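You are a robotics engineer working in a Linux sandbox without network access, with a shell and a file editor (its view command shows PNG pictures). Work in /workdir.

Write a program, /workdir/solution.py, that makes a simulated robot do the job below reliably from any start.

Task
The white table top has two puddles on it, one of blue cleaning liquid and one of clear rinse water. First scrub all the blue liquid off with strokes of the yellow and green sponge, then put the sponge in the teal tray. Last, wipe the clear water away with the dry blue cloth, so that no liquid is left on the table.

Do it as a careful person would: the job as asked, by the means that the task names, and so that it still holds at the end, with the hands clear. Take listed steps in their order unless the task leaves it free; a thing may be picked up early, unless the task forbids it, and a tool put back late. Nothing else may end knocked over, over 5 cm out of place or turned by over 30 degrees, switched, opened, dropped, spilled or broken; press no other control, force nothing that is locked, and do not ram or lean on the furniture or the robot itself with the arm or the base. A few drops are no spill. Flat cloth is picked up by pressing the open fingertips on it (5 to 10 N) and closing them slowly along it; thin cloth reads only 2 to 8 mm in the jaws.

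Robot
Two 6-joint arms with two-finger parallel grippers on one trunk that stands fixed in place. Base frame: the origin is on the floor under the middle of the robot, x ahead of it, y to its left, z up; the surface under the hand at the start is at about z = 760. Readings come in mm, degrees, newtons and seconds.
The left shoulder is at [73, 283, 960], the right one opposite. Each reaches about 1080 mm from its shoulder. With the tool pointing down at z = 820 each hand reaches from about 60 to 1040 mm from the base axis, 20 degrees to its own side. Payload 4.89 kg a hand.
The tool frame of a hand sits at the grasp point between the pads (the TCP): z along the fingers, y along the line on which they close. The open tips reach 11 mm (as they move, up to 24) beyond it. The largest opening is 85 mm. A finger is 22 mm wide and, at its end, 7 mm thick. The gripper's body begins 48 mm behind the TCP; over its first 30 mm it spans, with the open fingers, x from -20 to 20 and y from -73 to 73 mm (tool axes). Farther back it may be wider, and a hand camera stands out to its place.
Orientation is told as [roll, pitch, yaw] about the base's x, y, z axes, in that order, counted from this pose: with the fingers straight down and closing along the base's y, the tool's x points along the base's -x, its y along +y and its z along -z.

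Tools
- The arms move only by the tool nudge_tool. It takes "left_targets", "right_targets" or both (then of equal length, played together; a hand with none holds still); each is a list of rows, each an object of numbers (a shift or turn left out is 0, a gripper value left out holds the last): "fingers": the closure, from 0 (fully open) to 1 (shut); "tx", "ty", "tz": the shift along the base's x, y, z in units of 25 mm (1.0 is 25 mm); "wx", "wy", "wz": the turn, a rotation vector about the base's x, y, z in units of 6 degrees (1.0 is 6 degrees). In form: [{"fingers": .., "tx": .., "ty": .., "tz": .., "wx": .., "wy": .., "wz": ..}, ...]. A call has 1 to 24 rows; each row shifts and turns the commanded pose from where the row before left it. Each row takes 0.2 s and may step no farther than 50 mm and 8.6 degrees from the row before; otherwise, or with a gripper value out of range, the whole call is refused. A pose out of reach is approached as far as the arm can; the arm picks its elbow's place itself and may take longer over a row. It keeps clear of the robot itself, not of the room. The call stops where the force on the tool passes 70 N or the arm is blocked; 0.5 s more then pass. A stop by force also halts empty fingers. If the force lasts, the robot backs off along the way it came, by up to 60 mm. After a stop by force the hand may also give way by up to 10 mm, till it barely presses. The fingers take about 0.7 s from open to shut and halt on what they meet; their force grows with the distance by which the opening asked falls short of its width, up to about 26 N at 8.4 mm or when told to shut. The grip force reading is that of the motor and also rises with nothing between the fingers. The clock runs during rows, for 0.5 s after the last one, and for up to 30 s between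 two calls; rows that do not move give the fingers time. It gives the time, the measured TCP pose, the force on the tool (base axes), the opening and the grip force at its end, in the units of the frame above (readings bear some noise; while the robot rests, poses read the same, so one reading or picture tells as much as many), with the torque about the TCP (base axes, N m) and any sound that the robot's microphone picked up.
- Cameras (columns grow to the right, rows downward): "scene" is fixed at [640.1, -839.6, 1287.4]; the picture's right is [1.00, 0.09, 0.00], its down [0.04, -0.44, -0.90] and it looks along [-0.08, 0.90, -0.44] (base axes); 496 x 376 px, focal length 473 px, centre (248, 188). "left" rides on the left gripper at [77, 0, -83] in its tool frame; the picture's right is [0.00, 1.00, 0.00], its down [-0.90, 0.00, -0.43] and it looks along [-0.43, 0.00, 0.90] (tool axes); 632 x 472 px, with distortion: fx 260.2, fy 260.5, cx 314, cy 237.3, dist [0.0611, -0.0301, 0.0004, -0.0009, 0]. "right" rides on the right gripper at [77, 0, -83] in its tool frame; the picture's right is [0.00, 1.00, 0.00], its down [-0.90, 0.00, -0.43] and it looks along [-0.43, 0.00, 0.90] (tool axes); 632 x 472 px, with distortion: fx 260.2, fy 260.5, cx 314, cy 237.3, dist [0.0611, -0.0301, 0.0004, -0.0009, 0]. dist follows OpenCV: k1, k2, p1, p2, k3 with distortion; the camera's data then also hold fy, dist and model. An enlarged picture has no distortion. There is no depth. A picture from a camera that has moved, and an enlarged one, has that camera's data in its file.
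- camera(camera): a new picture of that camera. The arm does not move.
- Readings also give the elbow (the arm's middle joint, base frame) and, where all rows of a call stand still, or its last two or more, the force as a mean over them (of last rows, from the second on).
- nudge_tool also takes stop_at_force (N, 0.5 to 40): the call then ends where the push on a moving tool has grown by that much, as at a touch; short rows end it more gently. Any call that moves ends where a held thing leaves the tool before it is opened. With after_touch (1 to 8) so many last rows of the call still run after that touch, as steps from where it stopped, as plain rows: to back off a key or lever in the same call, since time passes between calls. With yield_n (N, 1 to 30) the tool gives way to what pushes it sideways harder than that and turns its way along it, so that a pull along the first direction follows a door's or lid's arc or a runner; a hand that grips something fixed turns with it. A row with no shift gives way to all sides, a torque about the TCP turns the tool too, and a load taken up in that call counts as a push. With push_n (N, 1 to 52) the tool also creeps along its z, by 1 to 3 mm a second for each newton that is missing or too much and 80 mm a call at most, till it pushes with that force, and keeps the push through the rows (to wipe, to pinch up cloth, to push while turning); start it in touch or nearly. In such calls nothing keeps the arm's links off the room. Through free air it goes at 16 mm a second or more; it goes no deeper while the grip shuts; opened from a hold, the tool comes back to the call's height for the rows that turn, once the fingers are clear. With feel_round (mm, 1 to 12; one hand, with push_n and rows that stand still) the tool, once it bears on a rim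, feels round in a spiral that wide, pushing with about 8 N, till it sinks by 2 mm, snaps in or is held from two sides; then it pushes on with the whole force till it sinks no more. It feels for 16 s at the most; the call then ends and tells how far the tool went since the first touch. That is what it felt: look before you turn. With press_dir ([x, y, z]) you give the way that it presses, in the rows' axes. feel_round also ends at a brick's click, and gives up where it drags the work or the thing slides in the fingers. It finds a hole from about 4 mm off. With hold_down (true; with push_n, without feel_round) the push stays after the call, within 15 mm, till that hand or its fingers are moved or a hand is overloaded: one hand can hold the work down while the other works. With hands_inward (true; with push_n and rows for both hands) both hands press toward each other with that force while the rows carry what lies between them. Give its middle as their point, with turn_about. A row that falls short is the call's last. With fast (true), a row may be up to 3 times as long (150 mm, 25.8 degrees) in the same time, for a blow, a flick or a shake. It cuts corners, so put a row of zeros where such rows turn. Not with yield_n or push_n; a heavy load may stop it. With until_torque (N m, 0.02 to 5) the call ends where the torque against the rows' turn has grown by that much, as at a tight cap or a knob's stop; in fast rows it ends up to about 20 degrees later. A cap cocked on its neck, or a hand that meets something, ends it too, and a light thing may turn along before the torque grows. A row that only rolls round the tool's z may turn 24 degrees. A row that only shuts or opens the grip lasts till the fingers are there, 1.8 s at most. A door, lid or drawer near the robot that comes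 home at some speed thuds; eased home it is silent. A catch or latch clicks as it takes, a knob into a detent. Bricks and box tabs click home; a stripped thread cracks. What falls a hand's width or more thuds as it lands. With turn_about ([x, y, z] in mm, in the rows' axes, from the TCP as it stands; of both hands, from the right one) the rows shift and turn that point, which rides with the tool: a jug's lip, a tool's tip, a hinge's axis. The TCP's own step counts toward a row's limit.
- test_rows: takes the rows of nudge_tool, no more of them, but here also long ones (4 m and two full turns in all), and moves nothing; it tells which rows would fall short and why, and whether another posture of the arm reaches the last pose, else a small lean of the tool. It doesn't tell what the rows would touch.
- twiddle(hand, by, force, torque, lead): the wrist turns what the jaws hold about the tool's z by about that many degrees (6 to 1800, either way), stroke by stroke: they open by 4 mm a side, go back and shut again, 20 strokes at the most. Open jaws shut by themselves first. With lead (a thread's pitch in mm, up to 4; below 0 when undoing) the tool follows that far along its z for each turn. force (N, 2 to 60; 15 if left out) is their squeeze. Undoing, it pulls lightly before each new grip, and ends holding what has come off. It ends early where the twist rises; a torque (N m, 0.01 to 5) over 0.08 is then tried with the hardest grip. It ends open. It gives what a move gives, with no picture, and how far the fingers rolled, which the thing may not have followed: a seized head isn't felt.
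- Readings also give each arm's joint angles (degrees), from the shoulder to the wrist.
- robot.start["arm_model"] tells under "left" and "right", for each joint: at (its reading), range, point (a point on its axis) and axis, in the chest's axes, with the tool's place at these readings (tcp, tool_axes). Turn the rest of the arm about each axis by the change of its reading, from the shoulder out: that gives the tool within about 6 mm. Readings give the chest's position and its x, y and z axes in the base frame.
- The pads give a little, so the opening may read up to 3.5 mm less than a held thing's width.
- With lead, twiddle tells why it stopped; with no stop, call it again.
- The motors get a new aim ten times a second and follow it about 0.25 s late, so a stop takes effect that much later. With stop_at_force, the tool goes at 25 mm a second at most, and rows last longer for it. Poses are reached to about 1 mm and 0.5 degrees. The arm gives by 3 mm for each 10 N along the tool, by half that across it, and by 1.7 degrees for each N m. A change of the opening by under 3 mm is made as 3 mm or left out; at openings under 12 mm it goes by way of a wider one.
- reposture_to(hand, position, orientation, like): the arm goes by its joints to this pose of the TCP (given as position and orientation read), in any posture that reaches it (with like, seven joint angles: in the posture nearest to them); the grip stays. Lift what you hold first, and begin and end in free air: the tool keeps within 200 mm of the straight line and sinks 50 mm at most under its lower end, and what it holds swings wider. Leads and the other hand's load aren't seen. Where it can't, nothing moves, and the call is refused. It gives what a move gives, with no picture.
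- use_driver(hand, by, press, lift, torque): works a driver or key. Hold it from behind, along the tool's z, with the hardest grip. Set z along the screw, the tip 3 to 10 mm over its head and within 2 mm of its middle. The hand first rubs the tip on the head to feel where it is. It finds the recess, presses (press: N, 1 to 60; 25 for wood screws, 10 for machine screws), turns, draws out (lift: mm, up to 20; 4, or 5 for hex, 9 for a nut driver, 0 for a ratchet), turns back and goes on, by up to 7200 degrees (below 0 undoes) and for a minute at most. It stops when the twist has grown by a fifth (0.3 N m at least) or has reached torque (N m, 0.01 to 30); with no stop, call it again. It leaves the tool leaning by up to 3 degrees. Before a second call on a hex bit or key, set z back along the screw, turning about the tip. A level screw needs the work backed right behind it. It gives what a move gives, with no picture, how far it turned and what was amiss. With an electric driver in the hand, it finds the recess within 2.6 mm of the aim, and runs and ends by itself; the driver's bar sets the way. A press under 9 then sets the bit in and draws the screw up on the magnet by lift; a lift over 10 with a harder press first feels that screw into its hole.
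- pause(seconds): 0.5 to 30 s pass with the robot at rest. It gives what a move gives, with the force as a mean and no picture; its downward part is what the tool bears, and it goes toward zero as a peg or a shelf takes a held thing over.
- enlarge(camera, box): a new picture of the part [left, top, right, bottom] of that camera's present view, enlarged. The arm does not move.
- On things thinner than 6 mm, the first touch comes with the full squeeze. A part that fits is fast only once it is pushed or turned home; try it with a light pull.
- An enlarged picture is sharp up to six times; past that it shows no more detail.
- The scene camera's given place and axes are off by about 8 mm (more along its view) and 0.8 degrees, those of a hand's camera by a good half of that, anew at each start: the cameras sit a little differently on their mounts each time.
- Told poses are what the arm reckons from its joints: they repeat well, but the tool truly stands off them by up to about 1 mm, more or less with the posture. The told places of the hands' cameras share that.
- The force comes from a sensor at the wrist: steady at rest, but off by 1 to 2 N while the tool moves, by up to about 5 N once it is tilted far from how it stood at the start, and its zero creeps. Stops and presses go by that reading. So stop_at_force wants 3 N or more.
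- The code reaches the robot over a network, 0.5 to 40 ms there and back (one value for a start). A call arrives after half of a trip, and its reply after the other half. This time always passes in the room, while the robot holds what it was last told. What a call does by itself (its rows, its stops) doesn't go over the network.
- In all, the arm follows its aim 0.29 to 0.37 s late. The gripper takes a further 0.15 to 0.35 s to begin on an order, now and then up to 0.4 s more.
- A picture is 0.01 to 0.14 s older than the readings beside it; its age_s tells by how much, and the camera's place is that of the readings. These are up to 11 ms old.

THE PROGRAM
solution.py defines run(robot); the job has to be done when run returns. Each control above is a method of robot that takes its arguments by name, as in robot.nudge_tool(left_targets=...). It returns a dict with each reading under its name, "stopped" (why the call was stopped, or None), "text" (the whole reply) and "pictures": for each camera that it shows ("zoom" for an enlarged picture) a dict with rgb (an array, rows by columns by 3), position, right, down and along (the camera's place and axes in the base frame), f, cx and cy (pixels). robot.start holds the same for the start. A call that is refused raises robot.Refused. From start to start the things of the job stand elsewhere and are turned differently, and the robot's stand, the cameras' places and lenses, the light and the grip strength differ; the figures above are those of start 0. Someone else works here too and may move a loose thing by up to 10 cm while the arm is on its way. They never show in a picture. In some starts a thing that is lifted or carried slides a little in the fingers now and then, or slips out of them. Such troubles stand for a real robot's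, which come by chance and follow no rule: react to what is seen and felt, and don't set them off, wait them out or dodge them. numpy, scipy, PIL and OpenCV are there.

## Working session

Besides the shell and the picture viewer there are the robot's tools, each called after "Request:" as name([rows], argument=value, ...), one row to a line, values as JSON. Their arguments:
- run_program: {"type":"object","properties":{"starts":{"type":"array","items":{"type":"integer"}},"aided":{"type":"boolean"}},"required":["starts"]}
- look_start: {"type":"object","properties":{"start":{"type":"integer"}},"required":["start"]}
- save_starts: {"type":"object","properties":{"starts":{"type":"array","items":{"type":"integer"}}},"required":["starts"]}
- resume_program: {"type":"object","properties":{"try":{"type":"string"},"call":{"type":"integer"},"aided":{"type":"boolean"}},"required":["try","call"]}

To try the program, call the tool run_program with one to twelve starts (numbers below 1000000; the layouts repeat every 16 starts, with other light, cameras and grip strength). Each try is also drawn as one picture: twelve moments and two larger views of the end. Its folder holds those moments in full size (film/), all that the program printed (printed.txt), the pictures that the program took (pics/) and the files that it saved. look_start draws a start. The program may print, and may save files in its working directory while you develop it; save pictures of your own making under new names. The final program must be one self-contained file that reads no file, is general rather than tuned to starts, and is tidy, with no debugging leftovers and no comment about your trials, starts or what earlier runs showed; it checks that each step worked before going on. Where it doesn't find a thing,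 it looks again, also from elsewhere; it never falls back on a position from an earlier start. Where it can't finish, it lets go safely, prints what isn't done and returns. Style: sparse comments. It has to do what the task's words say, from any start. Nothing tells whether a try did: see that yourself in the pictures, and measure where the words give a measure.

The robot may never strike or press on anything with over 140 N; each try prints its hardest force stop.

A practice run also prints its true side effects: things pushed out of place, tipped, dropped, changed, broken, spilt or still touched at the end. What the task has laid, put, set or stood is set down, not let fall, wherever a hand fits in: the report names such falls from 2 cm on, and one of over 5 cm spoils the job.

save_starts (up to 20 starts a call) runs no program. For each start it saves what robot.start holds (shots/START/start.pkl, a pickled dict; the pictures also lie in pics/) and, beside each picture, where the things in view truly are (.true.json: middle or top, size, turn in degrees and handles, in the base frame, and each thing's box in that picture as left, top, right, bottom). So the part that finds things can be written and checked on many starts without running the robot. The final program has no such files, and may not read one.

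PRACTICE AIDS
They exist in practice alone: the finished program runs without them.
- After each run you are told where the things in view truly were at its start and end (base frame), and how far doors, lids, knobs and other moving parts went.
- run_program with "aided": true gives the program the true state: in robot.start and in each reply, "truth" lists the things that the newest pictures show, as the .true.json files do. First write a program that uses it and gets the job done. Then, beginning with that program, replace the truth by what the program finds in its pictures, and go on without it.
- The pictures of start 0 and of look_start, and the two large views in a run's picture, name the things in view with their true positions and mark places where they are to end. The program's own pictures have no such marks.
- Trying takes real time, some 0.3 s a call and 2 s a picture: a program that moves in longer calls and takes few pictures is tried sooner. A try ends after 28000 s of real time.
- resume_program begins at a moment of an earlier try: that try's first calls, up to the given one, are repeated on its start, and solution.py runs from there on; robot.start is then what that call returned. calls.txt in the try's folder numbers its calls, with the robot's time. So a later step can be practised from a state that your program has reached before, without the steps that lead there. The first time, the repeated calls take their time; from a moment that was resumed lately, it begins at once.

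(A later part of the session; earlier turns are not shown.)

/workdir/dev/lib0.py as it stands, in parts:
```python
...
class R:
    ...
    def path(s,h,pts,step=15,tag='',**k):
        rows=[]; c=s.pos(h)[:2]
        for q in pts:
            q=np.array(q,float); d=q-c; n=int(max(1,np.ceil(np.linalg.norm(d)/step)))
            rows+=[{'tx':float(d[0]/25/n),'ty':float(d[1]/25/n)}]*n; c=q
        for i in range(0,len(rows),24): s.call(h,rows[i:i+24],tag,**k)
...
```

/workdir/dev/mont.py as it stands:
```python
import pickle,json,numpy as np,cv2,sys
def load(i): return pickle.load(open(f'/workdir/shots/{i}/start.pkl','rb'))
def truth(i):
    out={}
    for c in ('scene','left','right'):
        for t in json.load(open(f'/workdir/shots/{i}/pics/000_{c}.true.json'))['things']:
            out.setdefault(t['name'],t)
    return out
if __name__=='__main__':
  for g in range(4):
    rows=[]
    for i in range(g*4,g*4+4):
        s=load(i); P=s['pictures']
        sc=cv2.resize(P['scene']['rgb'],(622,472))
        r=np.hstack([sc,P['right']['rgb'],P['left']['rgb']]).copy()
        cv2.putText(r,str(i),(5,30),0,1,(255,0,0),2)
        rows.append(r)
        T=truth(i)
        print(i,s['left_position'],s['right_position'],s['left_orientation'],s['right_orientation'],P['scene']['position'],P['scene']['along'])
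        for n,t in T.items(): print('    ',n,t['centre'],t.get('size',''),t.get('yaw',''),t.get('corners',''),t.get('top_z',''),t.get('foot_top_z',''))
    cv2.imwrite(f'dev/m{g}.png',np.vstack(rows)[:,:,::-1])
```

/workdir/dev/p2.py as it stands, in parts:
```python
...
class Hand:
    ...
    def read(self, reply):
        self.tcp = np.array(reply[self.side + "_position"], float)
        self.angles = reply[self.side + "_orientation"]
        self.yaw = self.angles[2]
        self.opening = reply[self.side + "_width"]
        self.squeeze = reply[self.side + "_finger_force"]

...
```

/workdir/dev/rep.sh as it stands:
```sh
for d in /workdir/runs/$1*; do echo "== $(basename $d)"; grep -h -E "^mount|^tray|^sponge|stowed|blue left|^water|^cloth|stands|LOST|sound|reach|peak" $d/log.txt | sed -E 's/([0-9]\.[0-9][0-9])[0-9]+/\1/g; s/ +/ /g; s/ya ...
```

```bash
cd /workdir; cat dev/p3.py
```

```text
class Job:
    def __init__(self, robot):
        self.hands = [Hand(robot, side) for side in ("right", "left")]
        self.hand = None
        self.sponge = self.tray = self.cloth = self.cloth_home = None

    def use(self, hand):
        """Work with this hand, with the other one out of its way."""
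        self.hands[hand is self.hands[0]].park()
        self.hand = hand
        return hand

    def hand_for(self, xy):
        return self.use(self.hands[int(xy[1] > 0)])

    def all_views(self):
        for hand in sorted(self.hands, key=lambda other: other is not self.hand):
            yield from self.use(hand).tour()

    def search(self, name, find):
        """A first, rough place of a thing anywhere on the table."""
        first_views = (View(hand.first_shot, hand.mount) for hand in self.hands)
        found = next(filter(None, map(find, chain(first_views, self.all_views()))), None)
        if not found:
            raise Unfinished(f"the {name} is nowhere to be seen")
        return found

    def holding(self, take, step, *arguments):
        """Do a step with a thing in the hand, taking it up anew whenever it gets away."""
        near = None
        for _ in range(6):
            try:
                if not self.hand.load:
                    take(near)
                return step(*arguments)
            except Lost:
                NOTE('LOST')  #DEV
                near = self.hand.tcp[:2]
                self.hand.set_down()
        raise Unfinished("the hand keeps losing its hold")

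    def measure_puddle(self):
        """Views of the blue puddle from several sides give its outline and the camera's true mount."""
        near = self.search("blue puddle", find_blue).centre
        hand = self.hand_for(near)
        near = hand.locate("blue puddle", find_blue, near).centre
        shots, shapes = [], []
        for height, yaw in ((130, 0), (230, 50), (260, 0), (190, -60)):
            view = hand.look_at(near, TABLE + height, yaw)
            puddle = find_blue(view)
            shots.append(view.shot)
            if puddle and view.whole(puddle.mask):
                shapes.append((view.shot.picture, outline(puddle.mask).astype(float)))
        if len(shapes) > 2:
            hand.mount = fit_mount(*zip(*shapes))
        puddles = [puddle.mask for puddle in (find_blue(View(shot, hand.mount)) for shot in shots) if puddle]
        if not puddles:
            raise Unfinished("the blue puddle cannot be made out")
        view = View(shots[2], hand.mount)
        wet = np.any(puddles, axis=0)
        return wet, view.things() & ~grow(tidy(view.green() | view.yellow(), 2) | wet, 8)

    def locate_sponge(self, near):
        self.sponge = self.hand.locate("sponge", lambda view: find_sponge(view, near), near)
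        return self.sponge

    def take_sponge(self, near):
        hand = self.hand
        for _ in range(6):
            sponge = self.locate_sponge(self.sponge.centre if near is None else near)
            near = sponge.centre
            hand.go(near, GRIP + 41, hand.nearest_yaw(sponge.yaw))
            sponge = find_sponge(hand.look(), near)
            NOTE('sponge', self.sponge, sponge)  #DEV
            if not matches(sponge, near, hand.yaw, 20, 15):
                continue
            hand.go(sponge.centre, GRIP + 28, hand.nearest_yaw(sponge.yaw))
            hand.lower(GRIP)
            if hand.tcp[2] < GRIP + 12 and matches(find_sponge(hand.look(), near), hand.tcp[:2], hand.yaw, 12, 15):
                hand.set_opening(46)
                if hand.holds("sponge"):
                    hand.load = "sponge"
                    return hand.rise(CARRY)
            hand.let_go()
        raise Unfinished("the sponge cannot be gripped")

    def scrub(self, wet, blocked):
        hand = self.hand
        path = zigzag(lanes(wet, blocked, (100, 76), 35, 45) + lanes(wet, blocked, (100, 76), 35, 70)[::-1], hand.tcp)
        hand.go(path[0], CARRY)
        hand.go(path[0], GRIP + 22)
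        if not hand.lower(GRIP - 6) or hand.tcp[2] > GRIP + 14:
            raise Lost
        hand.stroke(path[1:], 6)
        hand.rise(CARRY)

    def inspect(self, region):
        """The blue that is left; the sponge stays low, so it takes three pictures to see it all."""
        (near, right), (far, left) = bounds(region)
        spots = [np.array([x, (left + right) / 2]) for x in np.linspace(near + 40, far - 40, 3)]
        return np.any([blue_left(self.hand.look_at(xy, CARRY + 4), region) for xy in spots], axis=0)

    def clean_blue(self):
        wet, blocked = self.measure_puddle()
        hand = self.hand
        self.tray, self.sponge = self.search("tray", find_tray), self.search("sponge", find_sponge)
        self.tray = self.use(hand).locate("tray", find_tray, self.tray.centre)
        region = (cv2.dilate(wet.astype(np.uint8), np.ones((80, 260), np.uint8)) > 0) & ~grow(blocked, 12)
        for _ in range(4):
            self.holding(self.take_sponge, self.scrub, wet, blocked)
            wet = self.holding(self.take_sponge, self.inspect, region)
            NOTE('blue left', wet.sum())  #DEV
            if not wet.any():
                return True
        return False

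    def lower_into_tray(self):
        hand = self.hand
        for _ in range(6):
            yaw = hand.nearest_yaw(self.tray.yaw)
            hand.go(hand.within_reach(self.tray.centre + 36 * heading(yaw), CARRY), CARRY + 6, yaw)
            view = hand.look()
            tray = find_tray(view, 0.25)
            NOTE('tray', tray, 'was', self.tray, 'slide', sponge_slide(view))  #DEV
            if not matches(tray, self.tray.centre, self.tray.yaw, 15, 10):
                self.tray = hand.locate("tray", find_tray, (tray or self.tray).centre)
                continue
            yaw = hand.nearest_yaw(tray.yaw)
            hand.go(tray.centre - sponge_slide(view) * heading(yaw), GRIP + 34, yaw)
            if hand.lower(GRIP - 6) and hand.tcp[2] < GRIP + 21 and tray_stands(hand.look(), tray):
                return hand.let_go()
        raise Unfinished("the sponge does not go into the tray")

    def stow_sponge(self):
        hand = self.hand
        for _ in range(4):
            self.holding(self.take_sponge, self.lower_into_tray)
            near = hand.tcp[:2]
            view = hand.look_at(near, TABLE + 170)
            self.tray = find_tray(view) or hand.locate("tray", find_tray, near)
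            self.sponge = find_sponge(view, near) or self.locate_sponge(near)
            NOTE('stowed', self.sponge, self.tray)  #DEV
            if lies_in(self.sponge, self.tray):
                return True
        raise Unfinished("the sponge does not lie in the tray")

    def measure_water(self):
        """Clear water is faint, so two views from different places have to agree on it."""
        sightings = []
        for view in self.all_views():
            DBG.clear()  #DEV
            water = find_water(view)
            NOTE('water', bool(water), DBG[-1:])  #DEV
            if water:
                for other in sightings:
                    if overlap(water.mask, other) > 0.45:
                        return water.mask | other, view.things() & ~grow(tidy(view.cloth_blue(), 2), 8)
                sightings.append(water.mask)
        raise Unfinished("the water is nowhere to be seen")

    def take_cloth(self, near):
        hand = self.hand
        near = self.cloth.centre if near is None else near
        for _ in range(8):
            self.cloth = cloth = hand.locate("cloth", find_cloth, near)
            off_centre, near = np.linalg.norm(cloth.centre - near), cloth.centre
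            if off_centre > 30:
                continue
            hand.set_opening(64)
            hand.go(hand.within_reach(near, DRAG), DRAG)
            view = hand.look()
            still_there = overlap(view.cloth_blue() & grow(cloth.mask, 100), cloth.mask & view.seen) > 0.6
            NOTE('cloth', cloth.centre, cloth.mask.sum(), overlap(view.cloth_blue() & grow(cloth.mask, 100), cloth.mask & view.seen))  #DEV
            if still_there and hand.lower(TABLE + 8):
                hand.nudge([{}] * 3, push_n=7)
                hand.set_opening(0, 14, push_n=7)
                if hand.holds("cloth"):
                    hand.load = "cloth"
                    self.cloth_home = hand.tcp[:2] if self.cloth_home is None else self.cloth_home
                    return hand.rise(DRAG)
            hand.let_go()
        raise Unfinished("the cloth cannot be pinched up")

    def wipe(self, wet, blocked):
        hand = self.hand
        strokes = lanes(wet, blocked, (120, 120), 22, 25)
        path = zigzag(strokes[::-1] + strokes, hand.tcp)
        hand.go(path[0], DRAG)
        hand.lower(TABLE + 18)
        hand.stroke(path[1:] + [np.mean(strokes[-1], axis=0)], 5)
        hand.rise(DRAG)

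    def lay_back(self):
        hand = self.hand
        hand.go(self.cloth_home, DRAG)
        hand.lower(TABLE + 18)
        hand.let_go(push_n=3)

    def return_cloth(self):
        for _ in range(3):
            self.holding(self.take_cloth, self.lay_back)
            self.cloth = self.hand.locate("cloth", find_cloth, self.cloth_home)
            NOTE('cloth back', self.cloth.centre - self.cloth_home)  #DEV
            if np.linalg.norm(self.cloth.centre - self.cloth_home) < 35:
                return
        print("The cloth does not lie where it was.")

    def dry_table(self):
        self.cloth = self.search("cloth", find_cloth)
        self.hand_for(self.cloth.centre)
        wet, blocked = self.measure_water()
        hand = self.hand_for(self.cloth.centre)
        region, middle = grow(wet, 90), patch(wet).centre
        for _ in range(3):
            self.holding(self.take_cloth, self.wipe, wet, blocked)
            self.return_cloth()
            spots = (middle, middle - [50, 110 * hand.outward])
            wet = np.any([water_left(hand.look_at(xy, TABLE + 260), region) for xy in spots], axis=0)
            NOTE('water left', wet.sum())  #DEV
            if not wet.any():
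                return True
        return False


def run(robot):
    job = Job(robot)
    steps = {"scrub off the blue liquid": job.clean_blue,
             "put the sponge in the tray": job.stow_sponge,
             "wipe away the water": job.dry_table}
    undone = list(steps)
    try:
        for name, step in steps.items():
            if step():
                undone.remove(name)
    except (Unfinished, robot.Refused) as trouble:
        print("Stopped:", trouble)
    for hand in job.hands:
        try:
            if hand.load:
                hand.set_down()
            hand.park()
        except (Unfinished, robot.Refused) as trouble:
            print("Stopped:", trouble)
    print("Not done: " + "; ".join(undone) if undone else "Done.")
    NOTE('peak MB', resource.getrusage(resource.RUSAGE_SELF).ru_maxrss // 1024, 'cpu', time.process_time())  #DEV
```

```bash
cd /workdir; sh dev/rep.sh 012 100; ls runs/012_start113 runs/012_start113/film | head -80
```

```text
== 012_start113
mount 4 [-0.54 0.09 1.06 -0.19 -0.03 0.06] 0.28|sponge [ 759.75, -300.81], -87.30, 0.51 [ 759.67, -299.20], -87.59, 0.53|blue left 0|tray [601.60 , 43.21], -15.43, 0.30 was [601.39, 43.35 ], -15.01, 0.38 slide -1.0| stands 1842 0.78|stowed [604.52, 42.35 ], -14.83, 0.55 [601.39 , 43.46], -14.98, 0.38|water True [0.08, 0.06, 4186, [648.71, 394.16], 0.97]|water True [0.08, 0.06, 4099, [649.15, 393.98], 1.0]|cloth [896.57 371.74] 32719 0.95|cloth back [ 2.00 -7.45]|water left 0|peak MB 223 cpu 13.98|
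== 012_start131
mount 4 [ 0.25 1.22 -0.23 -0.65 0.92 0.14] 0.25|sponge [ 635.00, -178.59], 18.14, 0.45 [ 633.42 , -178.89], 18.22, 0.43|blue left 0|tray [690.90, 174.01], 56.73, 0.25 was [691.47, 173.31], 56.40, 0.45 slide 0.0| stands 1298 0.73|stowed [691.49, 176.70], 57.01, 0.94 [691.09 , 172.92], 56.37, 0.52|water True [0.07, 0.05, 4082, [600.59, 395.66], 1.0]|water True [0.04, 0.04, 3923, [601.40, 394.66], 1.0]|cloth [851.86 373.75] 32556 0.96|cloth back [ 0.97 -4.44]|water left 0|peak MB 224 cpu 13.81|
== 012_start149
mount 4 [ 0.09 0.87 -2.89 0.96 0.18 0.02] 0.24|sponge [ 702.39, -270.23], 71.58, 0.49 [ 702.43, -272.24], 71.71, 0.49|blue left 0|tray [676.87, -7.71], -24.95, 0.27 was [676.91, -7.79], -24.86, 0.32 slide 0.0| stands 1667 0.69|stowed [679.91, -9.32 ], -25.62, 0.49 [677.02, -7.83], -24.96, 0.34|water True [0.08, 0.06, 3975, [645.94, 293.33], 1.0]|water True [0.08, 0.06, 3992, [647.12, 292.12], 1.0]|cloth [898.85 271.15] 30949 0.97|cloth back [ 3.76 -6.01]|water left 0|peak MB 224 cpu 13.28|
== 012_start168
mount 4 [-0.25 -0.69 0.4 0.13 -0.12 -0.04] 0.28|sponge [ 690.86, -230.16], 25.70, 0.49 [ 690.58, -230.31], 25.87, 0.45|blue left 0|tray [705.48, -92.89], 87.65, 0.29 was [705.23, -93.52], 87.52, 0.33 slide -2.0| stands 1658 0.64|stowed [706.67, -88.46], 88.03, 0.81 [704.88, -93.20], 87.80, 0.32|water True [0.05, 0.04, 3994, [603.66, 295.16], 1.0]|water True [0.04, 0.04, 4019, [603.06, 294.66], 1.0]|cloth [854.76 273.20] 32186 0.96|cloth back [ 1.13 -3.50]|water left 0|peak MB 224 cpu 12.69|
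== 012_start185
mount 4 [-0.27 0.25 -0.23 -0.07 0.81 0.09] 0.19|sponge [597.15, -90.67 ], 68.20, 0.56 [597.54, -91.68], 68.49, 0.55|blue left 0|tray [555.15, 54.30], -46.42, 0.24 was [555.22, 54.34], -46.05, 0.27 slide -1.0| stands 2334 0.86|stowed [555.92, 51.70], -47.21, 0.77 [555.11, 54.04 ], -46.06, 0.25|water True [0.08, 0.06, 4095, [600.95, 347.96], 1.0]|water True [0.08, 0.06, 4110, [601.66, 347.64], 1.0]|cloth [851.83 325.41] 31761 0.98|cloth back [ 0.34 -2.61]|water left 0|peak MB 224 cpu 13.14|
== 012_start204
mount 4 [-1.27 -0.83 1.71 0.53 -1. -0.09] 0.21|sponge [ 593.45, -239.28], 16.97, 0.51 [ 592.48, -239.76], 17.07, 0.53|blue left 0|tray [692.04, 49.40], 14.63, 0.31 was [691.80, 49.41], 14.85, 0.36 slide -1.0| stands 1619 0.74|stowed [694.84 , 50.36], 14.99, 0.52 [691.80, 49.35], 14.87, 0.35|water True [0.06, 0.05, 4266, [602.24, 303.29], 1.0]|water True [0.05, 0.04, 4236, [601.60, 303.32], 1.0]|cloth [852.26 277.99] 33270 0.94|cloth back [ 2.48 -3.62]|water left 0|peak MB 224 cpu 13.89|
== 012_start221
mount 4 [ 0.2 0.08 -1.19 -0.9 0.31 0.21] 0.22|sponge [ 622.51, -185.33], -60.97, 0.55 [ 622.82 , -183.74], -60.86, 0.54|blue left 0|tray [671.20, 43.13], -72.60, 0.27 was [670.90, 42.83], -72.57, 0.26 slide -2.0| stands 2205 0.79|stowed [671.84, 40.72], -72.66, 0.63 [670.63, 43.01], -72.62, 0.25|water True [0.08, 0.06, 4044, [601.52, 345.70], 1.0]|water True [0.08, 0.06, 4057, [602.00, 344.19 ], 1.0]|cloth [852.44 324.28] 31351 0.98|cloth back [ 1.73 -3.48]|water left 0|peak MB 224 cpu 14.42|
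== 012_start239
mount 4 [-1.22 -0.82 0.63 0.81 -0.19 -0.2 ] 0.24|sponge [ 529.66, -214.82], -27.67, 0.55 [ 528.74, -214.32 ], -27.74, 0.55|blue left 0|tray [558.17 , 79.93], -78.29, 0.27 was [557.98, 79.43 ], -78.28, 0.31 slide -1.0| stands 2129 0.75|stowed [558.60, 76.50], -79.61, 0.58 [557.89, 79.17], -78.26, 0.32|water True [0.08, 0.06, 4358, [549.04, 350.11], 1.0]|water True [0.08, 0.06, 4394, [548.28, 352.30], 1.0]|cloth [798.81 324.32] 34175 0.92|cloth back [ 2.15 -6.28 ]|water left 0|peak MB 223 cpu 12.90|
runs/012_start113:
calls.txt
film
film.png
log.txt
pics
printed.txt
solution.py
v01.pkl
v02.pkl
v03.pkl
v04.pkl
v05.pkl
v06.pkl
v07.pkl
v08.pkl
v09.pkl
v10.pkl
v11.pkl
v12.pkl
v13.pkl
v14.pkl
v15.pkl
v16.pkl
v17.pkl
v18.pkl
v19.pkl
v20.pkl
v21.pkl
v22.pkl
v23.pkl
v24.pkl

runs/012_start113/film:
00_0s.png
01_11s.png
02_32s.png
03_44s.png
04_55s.png
05_74s.png
06_86s.png
07_110s.png
08_126s.png
09_142s.png
10_169s.png
11_186s.png
```

View /workdir/runs/012_start113/film.png

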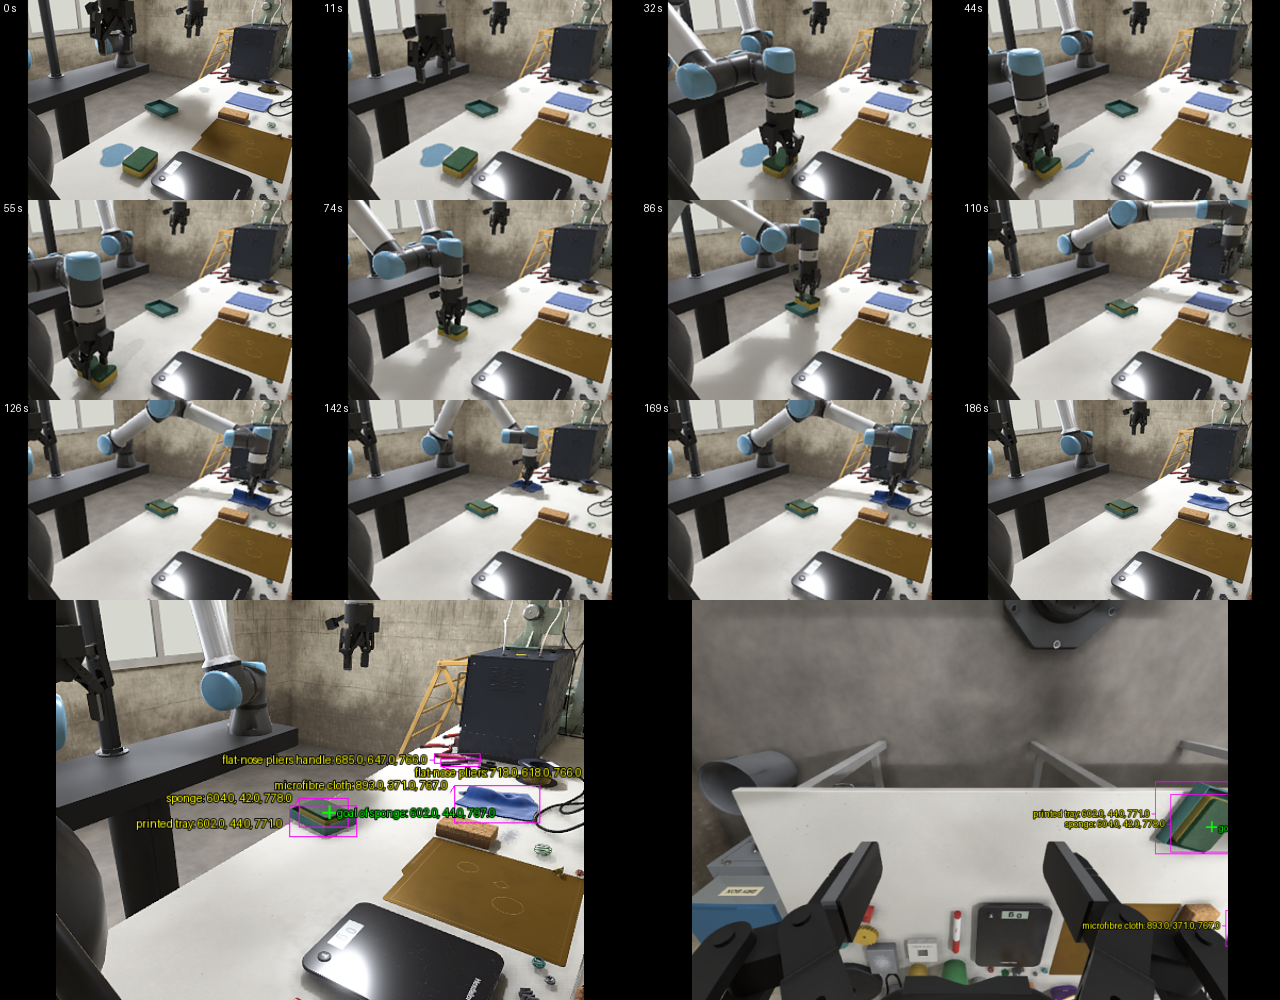

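```bash
cd /workdir/dev; cat g9.py; cat pv.py; cat t3.py | head -60; cat ../runs/012_start113/log.txt | cut -c1-200
```

```text
from t3 import *
import sys
cols=[]
for a in sys.argv[1:]:
    d,n=a.split(':'); i=int(d.split('start')[1])%16
    c=np.array(truth(i)['microfibre cloth']['centre'][:2])-[898,325]+[650,348]
    v=lv('../runs/'+d,int(n)); k=(c-ORIGIN).astype(int); cr=lambda z: z[k[0]-100:k[0]+100,k[1]-100:k[1]+100]
    im=cr(flat(v)); print(a,'in',im[95:105,95:105].mean((0,1)).round(),'out',im[95:105,155:165].mean((0,1)).round(),im[45:55,95:105].mean((0,1)).round())
    g=lambda z,s: np.repeat(np.clip((cr(z)-np.median(cr(z)))*s+128,0,255).astype('u1')[...,None],3,2)
    b=im.copy(); b[~cr(bare_table(v))]//=2
    cols.append(np.vstack([b,g(v.shade,500),g(cv2.GaussianBlur(v.warmth,(0,0),2),2500)]))
cv2.imwrite('t.png',np.hstack(cols)[:,:,::-1])
import sys,pickle,cv2,numpy as np
# usage: pv.py dir:n dir:n ...  -> raw pictures montage
ims=[]
for a in sys.argv[1:]:
    d,n=a.split(':')
    for k in n.split(','):
        r=pickle.load(open(f'../runs/{d}/v{int(k):02d}.pkl','rb')); im=r['picture']['rgb'][::-1,::-1].copy()
        cv2.putText(im,f'{d}:{k}',(5,465),0,.7,(255,0,0),2); ims.append(im)
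while len(ims)%3: ims.append(ims[0]*0)
M=np.vstack([np.hstack(ims[i:i+3]) for i in range(0,len(ims),3)])
cv2.imwrite('t.png',cv2.resize(M,None,fx=.8,fy=.8,interpolation=cv2.INTER_AREA)[:,:,::-1])
from mont import *
from p1 import *
import p1,glob,time
def mk(s,c): return View(Shot(s['pictures'][c],np.array(s[c+'_position']),s[c+'_orientation'][2],s[c+'_width'],None),np.zeros(6))
def syaw(t):
    c=np.array(t['corners'])[:,:2]; e=max([c[1]-c[0],c[2]-c[1]],key=np.linalg.norm); return np.degrees(np.arctan2(e[1],e[0]))
def lv(d,n,mount=None):
    r=pickle.load(open(f'{d}/v{n:02d}.pkl','rb'))
    return View(Shot(r['picture'],r['tcp'],r['yaw'],r['opening'],r['load']),r['mount'] if mount is None else mount)
def flat(v):
    u,w=v.pixels(np.dstack([GRID,np.full(GRID.shape[:2],TABLE,np.float32)])); return cv2.remap(v.shot.picture['rgb'],u,w,cv2.INTER_LINEAR)
def paint(v):
    im=flat(v); im[~v.seen]//=3; m=im//2
    for k,c in ((v.green(),(0,255,0)),(v.yellow(),(255,255,0)),(v.teal(),(0,255,255)),(v.cloth_blue(),(0,0,255)),(v.liquid_blue(),(255,0,255))): m[k]=c
    return im,m
def views(pat=('008_*','011_*','009_start[24]'),load=None):
    for d in sorted(sum((glob.glob('../runs/'+p) for p in pat),[])):
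        i=int(d.split('start')[1])
        for f in sorted(glob.glob(d+'/v*.pkl')):
            try: r=pickle.load(open(f,'rb'))
            except Exception: continue
            if r['load']==load: yield i%16,d,int(f.split('/v')[-1][:-4]),r
   view 1 right ['__init__', '__init__', 'run', '<module>']
   view 2 left ['__init__', '__init__', 'run', '<module>']
   2.2 go        l n=6 p=[470.1, 399.8, 1049.7] yaw=0.0 F=[0.4, -0.1, -0.4] w=85.2 g=0.1   
   3.9 go        r n=5 p=[690.4, -297.9, 930.3] yaw=0.0 F=[0.1, 0.8, -0.2] w=85.2 g=0.2   
   view 3 right ['look', 'look_at', 'tour', 'locate']
   5.5 go        r n=3 p=[697.6, -298.3, 890.0] yaw=0.0 F=[0.0, 1.5, 0.2] w=85.2 g=0.0   
   view 4 right ['look', 'look_at', 'measure_puddle', 'clean_blue']
   8.0 go        r n=8 p=[671.7, -282.1, 990.4] yaw=50.1 F=[0.4, 0.6, -0.3] w=85.2 g=0.1   
   view 5 right ['look', 'look_at', 'measure_puddle', 'clean_blue']
  10.5 go        r n=8 p=[673.7, -297.5, 1019.7] yaw=-0.1 F=[-0.1, 0.8, -0.3] w=85.2 g=0.1   
   view 6 right ['look', 'look_at', 'measure_puddle', 'clean_blue']
  13.2 go        r n=9 p=[673.1, -323.0, 949.8] yaw=-60.1 F=[0.4, 1.4, 0.1] w=85.2 g=0.1   
   view 7 right ['look', 'look_at', 'measure_puddle', 'clean_blue']
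mount 4 [-0.54  0.09  1.06 -0.19 -0.03  0.06] 0.283
  18.3 go        r n=11 p=[634.0, 42.4, 929.9] yaw=-0.1 F=[0.4, 1.2, -0.1] w=85.2 g=0.0   
   view 8 right ['look', 'look_at', 'tour', 'locate']
  21.4 go        r n=11 p=[790.3, -300.1, 930.1] yaw=0.0 F=[0.1, 0.7, 0.0] w=85.2 g=0.1   
   view 9 right ['look', 'look_at', 'tour', 'locate']
  25.6 go        r n=15 p=[759.6, -301.7, 834.4] yaw=-87.2 F=[0.1, 1.4, 0.1] w=85.2 g=0.1   
   view 10 right ['look', 'take_sponge', 'holding', 'clean_blue']
sponge [ 759.759, -300.811], yaw=-87.306, 0.511 [ 759.672, -299.208], yaw=-87.593, 0.535
  27.3 go        r n=3 p=[759.3, -299.5, 822.3] yaw=-87.7 F=[-0.4, 0.6, 0.4] w=85.2 g=0.1   
  29.5 lower     r n=8 p=[759.8, -299.5, 794.8] yaw=-87.7 F=[-0.1, 0.5, -0.3] w=85.2 g=0.1 {'stop_at_force': 4}  
   view 11 right ['look', 'take_sponge', 'holding', 'clean_blue']
  31.7 set_openi r n=3 p=[760.2, -299.5, 796.6] yaw=-87.7 F=[0.2, 0.8, 3.4] w=47.5 g=5.7   
  33.2 rise      r n=4 p=[759.0, -299.1, 835.6] yaw=-87.7 F=[-0.5, 1.4, -0.9] w=47.2 g=4.4   
  36.5 go        r n=13 p=[629.0, -200.9, 837.9] yaw=-0.2 F=[-0.3, 0.7, -0.2] w=47.2 g=4.7   
  37.7 go        r n=3 p=[627.8, -201.8, 816.2] yaw=0.2 F=[-0.3, 0.9, -0.3] w=47.2 g=4.3   
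  39.8 lower     r n=8 p=[628.8, -201.4, 798.2] yaw=0.2 F=[-1.1, 1.4, 2.1] w=47.5 g=5.2 {'stop_at_force': 4} stopped in row 8 right hand: the force on the tool changed by as much as was asked; the com
  43.9 stroke    r n=17 p=[628.6, -404.0, 794.4] yaw=0.3 F=[-0.5, 4.0, 4.9] w=48.0 g=6.1 {'push_n': 6}  
  45.1 stroke    r n=3 p=[655.8, -406.3, 793.4] yaw=0.2 F=[-3.7, 1.3, 5.6] w=48.0 g=6.7 {'push_n': 6}  
  49.4 stroke    r n=18 p=[659.5, -202.8, 793.4] yaw=0.2 F=[-0.6, -1.6, 6.0] w=48.0 g=6.8 {'push_n': 6}  
  50.7 stroke    r n=3 p=[683.9, -199.4, 792.8] yaw=0.2 F=[-3.4, -0.2, 6.0] w=48.0 g=6.7 {'push_n': 6}  
  54.9 stroke    r n=18 p=[687.5, -403.2, 793.3] yaw=0.3 F=[-0.2, 4.1, 6.0] w=48.0 g=6.6 {'push_n': 6}  
  56.2 stroke    r n=3 p=[686.8, -430.0, 793.5] yaw=0.3 F=[-0.2, 4.4, 5.6] w=48.0 g=6.2 {'push_n': 6}  
  61.3 stroke    r n=22 p=[687.0, -179.5, 792.9] yaw=0.2 F=[-0.4, -3.2, 5.8] w=48.0 g=6.3 {'push_n': 6}  
  62.5 stroke    r n=3 p=[658.9, -175.4, 792.7] yaw=0.2 F=[3.0, -0.1, 5.9] w=48.0 g=6.3 {'push_n': 6}  
  67.6 stroke    r n=22 p=[654.8, -428.2, 793.4] yaw=0.3 F=[-0.7, 3.9, 5.7] w=48.0 g=6.8 {'push_n': 6}  
  68.9 stroke    r n=3 p=[630.3, -432.1, 793.3] yaw=0.3 F=[3.1, 1.6, 5.9] w=48.0 g=6.3 {'push_n': 6}  
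  73.9 stroke    r n=22 p=[627.0, -178.1, 793.1] yaw=0.2 F=[-0.5, -2.4, 6.7] w=48.0 g=6.0 {'push_n': 6}  
  75.4 rise      r n=4 p=[626.3, -176.3, 834.9] yaw=0.2 F=[0.1, 0.4, -0.3] w=47.2 g=4.3   
  77.9 go        r n=9 p=[689.6, -302.6, 842.3] yaw=0.2 F=[-0.3, 0.7, 0.0] w=47.2 g=4.9   
   view 12 right ['look', 'look_at', 'inspect', 'holding']
  79.7 go        r n=5 p=[734.6, -302.0, 842.0] yaw=-0.2 F=[-0.2, 1.3, 0.3] w=47.2 g=3.9   
   view 13 right ['look', 'look_at', 'inspect', 'holding']
  81.4 go        r n=4 p=[781.3, -303.0, 842.0] yaw=-0.2 F=[-1.2, 0.4, -0.7] w=47.2 g=5.1   
   view 14 right ['look', 'look_at', 'inspect', 'holding']
blue left 0
  86.2 go        r n=19 p=[636.8, 33.7, 843.9] yaw=-14.7 F=[0.4, 0.2, -0.2] w=47.2 g=4.3   
   view 15 right ['look', 'lower_into_tray', 'holding', 'stow_sponge']
tray [601.600 ,  43.218], yaw=-15.439, 0.304 was [601.394,  43.352 ], yaw=-15.013, 0.387 slide -1.0
  87.9 go        r n=4 p=[602.1, 42.8, 827.9] yaw=-15.3 F=[-0.7, 0.7, -0.2] w=47.2 g=4.3   
  90.3 lower     r n=10 p=[602.6, 43.2, 800.6] yaw=-15.3 F=[-1.0, 1.0, 1.7] w=47.5 g=5.5 {'stop_at_force': 4} stopped in row 10 right hand: the force on the tool changed by as much as was asked; the c
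   view 16 right ['look', 'lower_into_tray', 'holding', 'stow_sponge']
   stands 1842 0.785
  92.9 set_openi r n=8 p=[602.4, 43.0, 799.9] yaw=-15.3 F=[-0.8, 1.3, -0.1] w=70.0 g=0.1   
  94.1 rise      r n=3 p=[602.3, 43.0, 860.1] yaw=-15.3 F=[-0.4, 1.0, 0.3] w=70.0 g=0.1   
  95.8 set_openi r n=3 p=[602.4, 43.0, 860.2] yaw=-15.3 F=[-0.2, 1.0, 0.2] w=85.2 g=0.1   
  97.5 go        r n=5 p=[634.2, 42.4, 929.8] yaw=-0.4 F=[-0.7, 0.9, -0.1] w=85.2 g=0.0   
   view 17 right ['look', 'look_at', 'stow_sponge', 'run']
stowed [604.520,  42.352 ], yaw=-14.834, 0.555 [601.395 ,  43.464], yaw=-14.981, 0.384
 101.8 go        r n=14 p=[469.6, -398.6, 1049.2] yaw=0.1 F=[-0.5, 1.3, -0.2] w=85.2 g=0.0   
 103.8 go        l n=7 p=[579.2, 230.0, 1019.7] yaw=0.0 F=[0.1, -0.1, -0.2] w=85.2 g=0.0   
   view 18 left ['look', 'tour', 'all_views', 'measure_water']
water True [0.085, 0.065, 4186, [648.711, 394.161], 0.976]
 106.0 go        l n=4 p=[640.1, 159.7, 1020.2] yaw=0.0 F=[-0.2, -0.1, -0.2] w=85.2 g=0.1   
   view 19 left ['look', 'tour', 'all_views', 'measure_water']
water True [0.087, 0.066, 4099, [649.159, 393.980], 1.0]
 110.2 go        l n=11 p=[938.8, 360.1, 930.1] yaw=0.0 F=[0.1, 0.6, -0.4] w=85.2 g=0.1   
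   view 20 left ['look', 'look_at', 'tour', 'locate']
 112.6 set_openi l n=3 p=[938.8, 360.0, 930.4] yaw=0.0 F=[0.0, -0.4, -0.5] w=64.5 g=0.0   
 114.5 go        l n=6 p=[896.5, 372.6, 811.5] yaw=0.0 F=[0.3, -0.1, 0.2] w=64.5 g=0.0   
   view 21 left ['look', 'take_cloth', 'holding', 'dry_table']
cloth [896.579 371.745] 32719 0.953
 119.2 lower     l n=11 p=[896.5, 372.3, 781.6] yaw=0.0 F=[-0.6, -0.2, 2.0] w=64.5 g=0.9 {'stop_at_force': 4} stopped in row 10 left hand: the force on the tool changed by as much as was asked; the co
 120.5 take_clot l n=3 p=[896.6, 372.3, 780.9] yaw=0.0 F=[-1.0, -0.4, 5.5] w=64.8 g=1.0 {'push_n': 7}  
 125.1 set_openi l n=16 p=[897.2, 371.6, 787.5] yaw=0.0 F=[0.0, 0.7, 7.0] w=4.5 g=38.1 {'push_n': 7}  
 126.4 rise      l n=3 p=[896.6, 371.9, 807.6] yaw=0.0 F=[-0.1, -0.1, -1.3] w=4.5 g=37.7   
 129.7 go        l n=13 p=[672.5, 324.2, 812.1] yaw=0.0 F=[1.0, -0.3, 0.0] w=4.5 g=38.1   
 131.8 lower     l n=9 p=[673.0, 325.0, 791.9] yaw=0.0 F=[-0.2, 0.1, 0.5] w=4.5 g=37.5 {'stop_at_force': 4} stopped in row 8 left hand: the force on the tool changed by as much as was asked; the comma
 134.6 stroke    l n=11 p=[671.2, 455.3, 789.8] yaw=0.0 F=[0.3, -2.0, 4.3] w=4.5 g=37.0 {'push_n': 5}  
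 135.7 stroke    l n=2 p=[656.5, 456.5, 789.8] yaw=0.0 F=[2.3, -0.7, 4.6] w=4.5 g=37.9 {'push_n': 5}  
 138.6 stroke    l n=11 p=[655.9, 325.7, 789.9] yaw=0.0 F=[0.4, 1.6, 4.5] w=4.5 g=38.0 {'push_n': 5}  
 139.6 stroke    l n=2 p=[641.1, 324.3, 789.8] yaw=0.0 F=[2.0, 0.7, 4.3] w=4.5 g=38.1 {'push_n': 5}  
 142.5 stroke    l n=11 p=[638.9, 455.1, 789.6] yaw=0.0 F=[0.4, -1.8, 4.7] w=4.5 g=37.8 {'push_n': 5}  
 143.6 stroke    l n=2 p=[624.3, 456.9, 789.6] yaw=0.0 F=[2.1, -0.2, 4.6] w=4.5 g=38.5 {'push_n': 5}  
 146.4 stroke    l n=11 p=[624.2, 325.8, 789.6] yaw=0.0 F=[0.5, 2.0, 5.0] w=4.5 g=37.8 {'push_n': 5}  
 147.3 stroke    l n=1 p=[623.9, 324.4, 789.5] yaw=0.0 F=[0.2, 1.9, 5.1] w=4.5 g=38.6 {'push_n': 5}  
 150.1 stroke    l n=11 p=[624.1, 454.7, 789.7] yaw=0.0 F=[0.4, -2.3, 4.3] w=4.5 g=37.6 {'push_n': 5}  
 151.2 stroke    l n=2 p=[639.7, 457.3, 789.6] yaw=0.0 F=[-1.5, -0.2, 5.1] w=4.5 g=38.1 {'push_n': 5}  
 154.3 stroke    l n=12 p=[640.0, 326.5, 789.5] yaw=0.0 F=[0.4, 2.3, 6.3] w=4.5 g=37.6 {'push_n': 5}  
 155.3 stroke    l n=2 p=[654.9, 323.7, 789.2] yaw=0.0 F=[-1.8, 1.0, 4.9] w=4.5 g=37.3 {'push_n': 5}  
 158.4 stroke    l n=12 p=[657.1, 455.1, 789.6] yaw=0.0 F=[0.4, -2.1, 4.8] w=4.5 g=38.3 {'push_n': 5}  
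 159.5 stroke    l n=2 p=[671.1, 456.5, 789.3] yaw=0.0 F=[-1.7, 0.1, 6.1] w=4.5 g=37.6 {'push_n': 5}  
 162.3 stroke    l n=11 p=[673.3, 325.2, 789.7] yaw=0.0 F=[0.2, 1.8, 4.2] w=4.5 g=38.3 {'push_n': 5}  
 164.2 stroke    l n=6 p=[671.3, 389.2, 789.5] yaw=0.0 F=[0.3, -2.2, 5.0] w=4.5 g=37.9 {'push_n': 5}  
 165.3 rise      l n=2 p=[671.0, 389.5, 809.8] yaw=0.0 F=[0.2, -0.3, -0.9] w=4.5 g=37.3   
 168.6 go        l n=13 p=[897.5, 371.3, 812.1] yaw=0.0 F=[-0.1, 0.3, -0.1] w=4.5 g=38.0   
 170.9 lower     l n=9 p=[898.9, 372.1, 789.7] yaw=0.0 F=[0.6, -0.6, 1.9] w=4.5 g=38.1 {'stop_at_force': 4} stopped in row 9 left hand: the force on the tool changed by as much as was asked; the comma
 174.5 set_openi l n=8 p=[898.6, 371.8, 779.7] yaw=0.0 F=[-0.6, -0.2, 3.3] w=70.5 g=0.8 {'push_n': 3}  
 176.0 rise      l n=4 p=[898.3, 372.0, 858.6] yaw=0.0 F=[0.4, -0.1, -0.5] w=70.5 g=0.0   
 177.7 set_openi l n=3 p=[898.3, 372.0, 858.8] yaw=0.0 F=[0.5, -0.2, -0.3] w=85.2 g=0.0   
 179.1 go        l n=4 p=[928.3, 372.0, 930.1] yaw=0.0 F=[0.0, -0.1, -0.2] w=85.2 g=0.0   
   view 22 left ['look', 'look_at', 'tour', 'locate']
cloth back [ 2.007 -7.457]
 182.0 go        l n=9 p=[664.5, 394.2, 1019.2] yaw=0.0 F=[0.6, -0.2, -0.5] w=85.2 g=0.0   
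   view 23 left ['look', 'look_at', 'dry_table', 'run']
 184.0 go        l n=5 p=[614.0, 284.0, 1019.8] yaw=0.0 F=[0.5, 0.5, -0.4] w=85.2 g=0.1   
   view 24 left ['look', 'look_at', 'dry_table', 'run']
water left 0
 186.2 go        l n=6 p=[470.0, 399.2, 1049.7] yaw=0.0 F=[0.4, 0.0, 0.3] w=85.2 g=0.1   
peak MB 223 cpu 13.989
```

```bash
cd /workdir/runs/012_start113; ls pics | head -80; cat pics/$(ls pics | grep json | tail -1); head -c 1500 calls.txt; cat printed.txt
```

```text
000_left.json
000_left.png
000_right.json
000_right.png
000_scene.json
000_scene.png
003_right.json
003_right.png
006_right.json
006_right.png
008_right.json
008_right.png
011_right.json
011_right.png
013_right.json
013_right.png
016_right.json
016_right.png
018_right.json
018_right.png
021_right.json
021_right.png
024_right.json
024_right.png
051_right.json
051_right.png
054_right.json
054_right.png
056_right.json
056_right.png
059_right.json
059_right.png
062_right.json
062_right.png
068_right.json
068_right.png
072_left.json
072_left.png
074_left.json
074_left.png
077_left.json
077_left.png
080_left.json
080_left.png
118_left.json
118_left.png
120_left.json
120_left.png
122_left.json
122_left.png
{"position": [537.3, 283.9, 1102.6], "right": [0.0007, 1.0, 0.0036], "down": [0.9028, -0.0021, 0.4301], "along": [0.4301, 0.0029, -0.9027], "f": 260.2, "cx": 314.0, "cy": 237.3, "fy": 260.5, "dist": [0.0611, -0.0301, 0.0004, -0.0009, 0], "model": "radial", "age_s": 0.118}1 2.2 s nudge_tool
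2 3.9 s nudge_tool
3 3.9 s camera
4 5.5 s nudge_tool
5 5.5 s camera
6 8.0 s nudge_tool
7 8.0 s camera
8 10.5 s nudge_tool
9 10.5 s camera
10 13.2 s nudge_tool
11 13.2 s camera
12 18.3 s nudge_tool
13 18.3 s camera
14 21.4 s nudge_tool
15 21.4 s camera
16 25.6 s nudge_tool
17 25.6 s camera
18 27.3 s nudge_tool
19 29.5 s nudge_tool
20 29.5 s camera
21 31.7 s nudge_tool
22 33.2 s nudge_tool
23 36.5 s nudge_tool
24 37.7 s nudge_tool
25 39.8 s nudge_tool
26 43.9 s nudge_tool
27 45.1 s nudge_tool
28 49.4 s nudge_tool
29 50.7 s nudge_tool
30 54.9 s nudge_tool
31 56.2 s nudge_tool
32 61.3 s nudge_tool
33 62.5 s nudge_tool
34 67.6 s nudge_tool
35 68.9 s nudge_tool
36 73.9 s nudge_tool
37 75.4 s nudge_tool
38 77.9 s nudge_tool
39 77.9 s camera
40 79.7 s nudge_tool
41 79.7 s camera
42 81.4 s nudge_tool
43 81.4 s camera
44 86.2 s nudge_tool
45 86.2 s camera
46 87.9 s nudge_tool
47 90.3 s nudge_tool
48 90.3 s camera
49 92.9 s nudge_tool
50 94.1 s nudge_tool
51 95.8 s nudge_tool
52 97.5 s nudge_tool
53 97.5 s camera
54 101.8 s nudge_tool
55 103.8 s nudge_tool
56 103.8 s camera
57 106.0 s nudge_tool
58 106.0 s camera
59 110.2 s nudge_tool
60 110.2 s camera
61 112.6 s nudge_tool
62 114.5 s nudge_tool
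63 114.5 s camera
64 119.2 s nudge_tool
65 120.5 s nudge_tool
66 125.1 s nudge_tool
67 126.4 s nudge_tool
68 129.7 s nudge_tool
69 131.8 s nudge_tool
70 134.6 s nudge_tool
71 135.7 s nudge_tool
72 138.6 s nudge_tool
73 139.6 s nudge_tool
74 142.5 s nudge_tool
75 143.6 s nudge_Done.
```

```bash
cd /workdir/dev; cat mont.py | head -30; cat > chk.py <<'E'
# usage: chk.py 012  -> t.png : per run end view, water before / after (contrast stretched)
import sys,glob,json,cv2,numpy as np,os
from mont import truth
def flat(f,c,half=100):
    j=json.load(open(f[:-4]+'.json')); im=cv2.imread(f)
    g=np.dstack(np.mgrid[-half:half,-half:half]).astype(float)+c
    P=np.dstack([g,np.full(g.shape[:2],760.)])-j['position']
    r=P@np.array([j['right'],j['down'],j['along']]).T
    x,y=r[...,0]/r[...,2],r[...,1]/r[...,2]; k=j['dist']; r2=np.minimum(x*x+y*y,2.6); s=1+k[0]*r2+k[1]*r2*r2
    return cv2.remap(im,(j['f']*x*s+j['cx']).astype('f4'),(j['fy']*y*s+j['cy']).astype('f4'),cv2.INTER_LINEAR)
def st(im):
    m=np.median(im.reshape(-1,3),0); return np.clip((im-m)*4+170,0,255).astype('u1')
tiles=[]
for d in sorted(sum((glob.glob('../runs/'+a+'*') for a in sys.argv[1:]),[]),key=lambda d:(d[:11],int(d.split('start')[1]))):
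    i=int(d.split('start')[1])%16
    c=np.array(truth(i)['microfibre cloth']['centre'][:2])-[898,325]+[650,348]
    L=sorted(glob.glob(d+'/pics/*_left.png'))
    end=cv2.imread(sorted(glob.glob(d+'/film/*.png'))[-1]); end=cv2.resize(end[int(end.shape[0]*.3):],None,fx=1,fy=1)
    end=cv2.resize(end,(int(end.shape[1]*240/end.shape[0]),240),interpolation=cv2.INTER_AREA)
    b=[f for f in L[1:]][0]
    w=np.vstack([cv2.resize(st(flat(f,c,110)),(120,120),interpolation=cv2.INTER_AREA) for f in (b,L[-2])])
    t=np.hstack([end,w]); cv2.putText(t,os.path.basename(d),(5,20),0,.6,(0,0,255),2); tiles.append(t)
while len(tiles)%2: tiles.append(tiles[0]*0)
cv2.imwrite('t.png',np.vstack([np.hstack(tiles[i:i+2]) for i in range(0,len(tiles),2)]))
E
python3 chk.py 012
```

```text
import pickle,json,numpy as np,cv2,sys
def load(i): return pickle.load(open(f'/workdir/shots/{i}/start.pkl','rb'))
def truth(i):
    out={}
    for c in ('scene','left','right'):
        for t in json.load(open(f'/workdir/shots/{i}/pics/000_{c}.true.json'))['things']:
            out.setdefault(t['name'],t)
    return out
if __name__=='__main__':
  for g in range(4):
    rows=[]
    for i in range(g*4,g*4+4):
        s=load(i); P=s['pictures']
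        sc=cv2.resize(P['scene']['rgb'],(622,472))
        r=np.hstack([sc,P['right']['rgb'],P['left']['rgb']]).copy()
        cv2.putText(r,str(i),(5,30),0,1,(255,0,0),2)
        rows.append(r)
        T=truth(i)
        print(i,s['left_position'],s['right_position'],s['left_orientation'],s['right_orientation'],P['scene']['position'],P['scene']['along'])
        for n,t in T.items(): print('    ',n,t['centre'],t.get('size',''),t.get('yaw',''),t.get('corners',''),t.get('top_z',''),t.get('foot_top_z',''))
    cv2.imwrite(f'dev/m{g}.png',np.vstack(rows)[:,:,::-1])
```

View /workdir/dev/t.png

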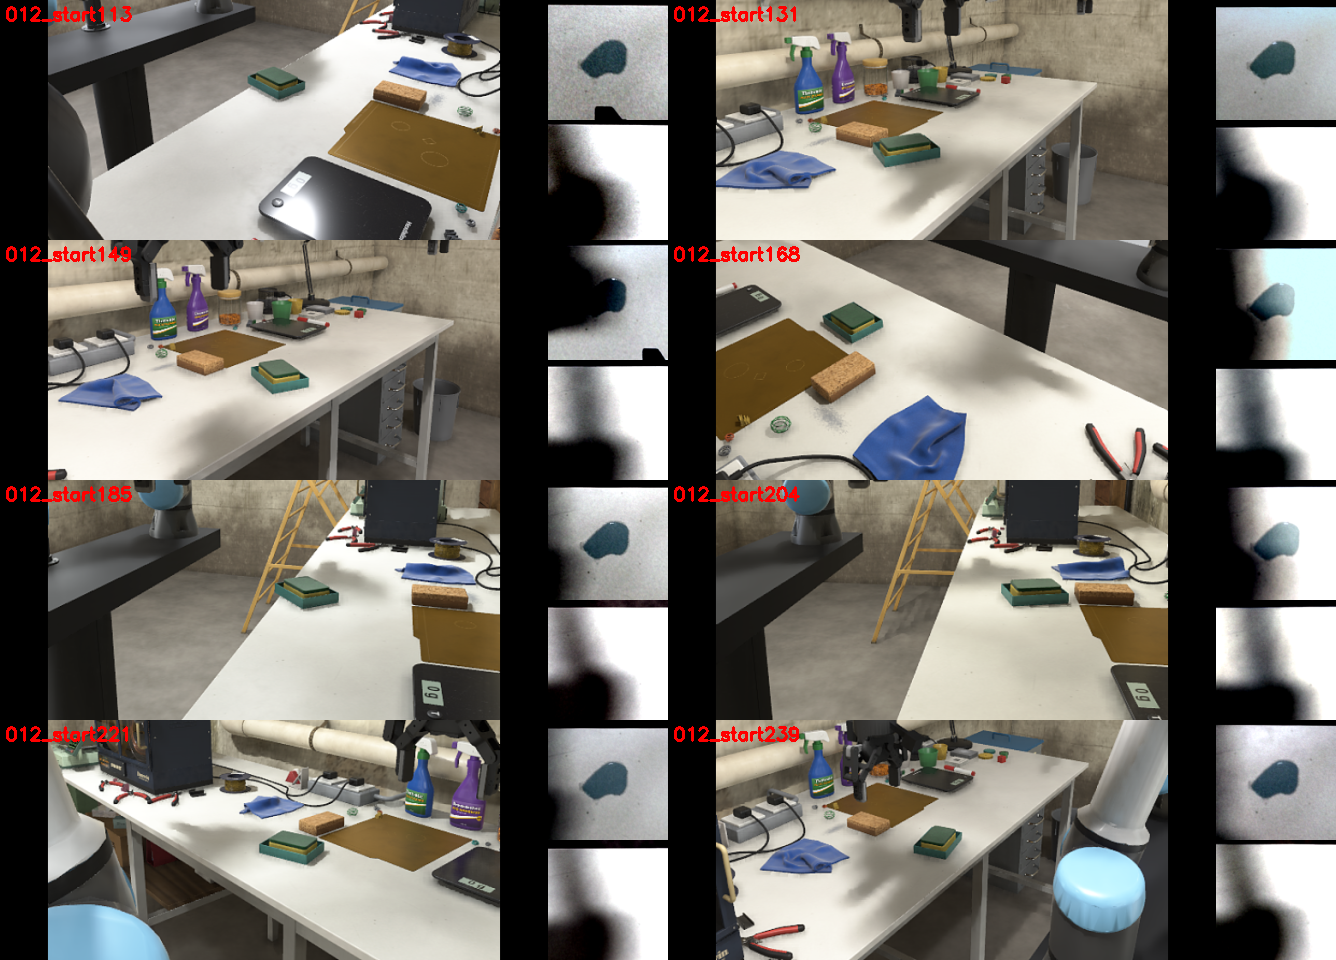

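```bash
cd /workdir/dev; sed -i 's/for f in (b,L\[-2\])/for f in (b,L[-1])/' chk.py; python3 - <<'E'
import re
s=open('chk.py').read()
s=s.replace("(im-m)*4+170","(im-m)*3+170")
open('chk.py','w').write(s)
E
python3 g9.py $(for s in 113 131 149 168 185 204 221 239; do n=$(ls ../runs/012_start$s/v*.pkl | wc -l); echo 012_start$s:$n; done)
```

```text
012_start113:24 in [248. 250. 249.] out [249. 252. 251.] [254. 254. 254.]
012_start131:25 in [255. 248. 230.] out [255. 249. 231.] [255. 254. 237.]
012_start149:24 in [241. 237. 224.] out [240. 235. 223.] [245. 240. 228.]
012_start168:24 in [255. 255. 249.] out [255. 255. 253.] [255. 255. 255.]
012_start185:25 in [222. 221. 209.] out [224. 224. 211.] [229. 228. 216.]
012_start204:25 in [255. 252. 234.] out [255. 253. 235.] [255. 255. 241.]
012_start221:25 in [198. 195. 184.] out [199. 196. 185.] [203. 200. 189.]
012_start239:25 in [226. 220. 213.] out [223. 217. 210.] [231. 226. 219.]
```

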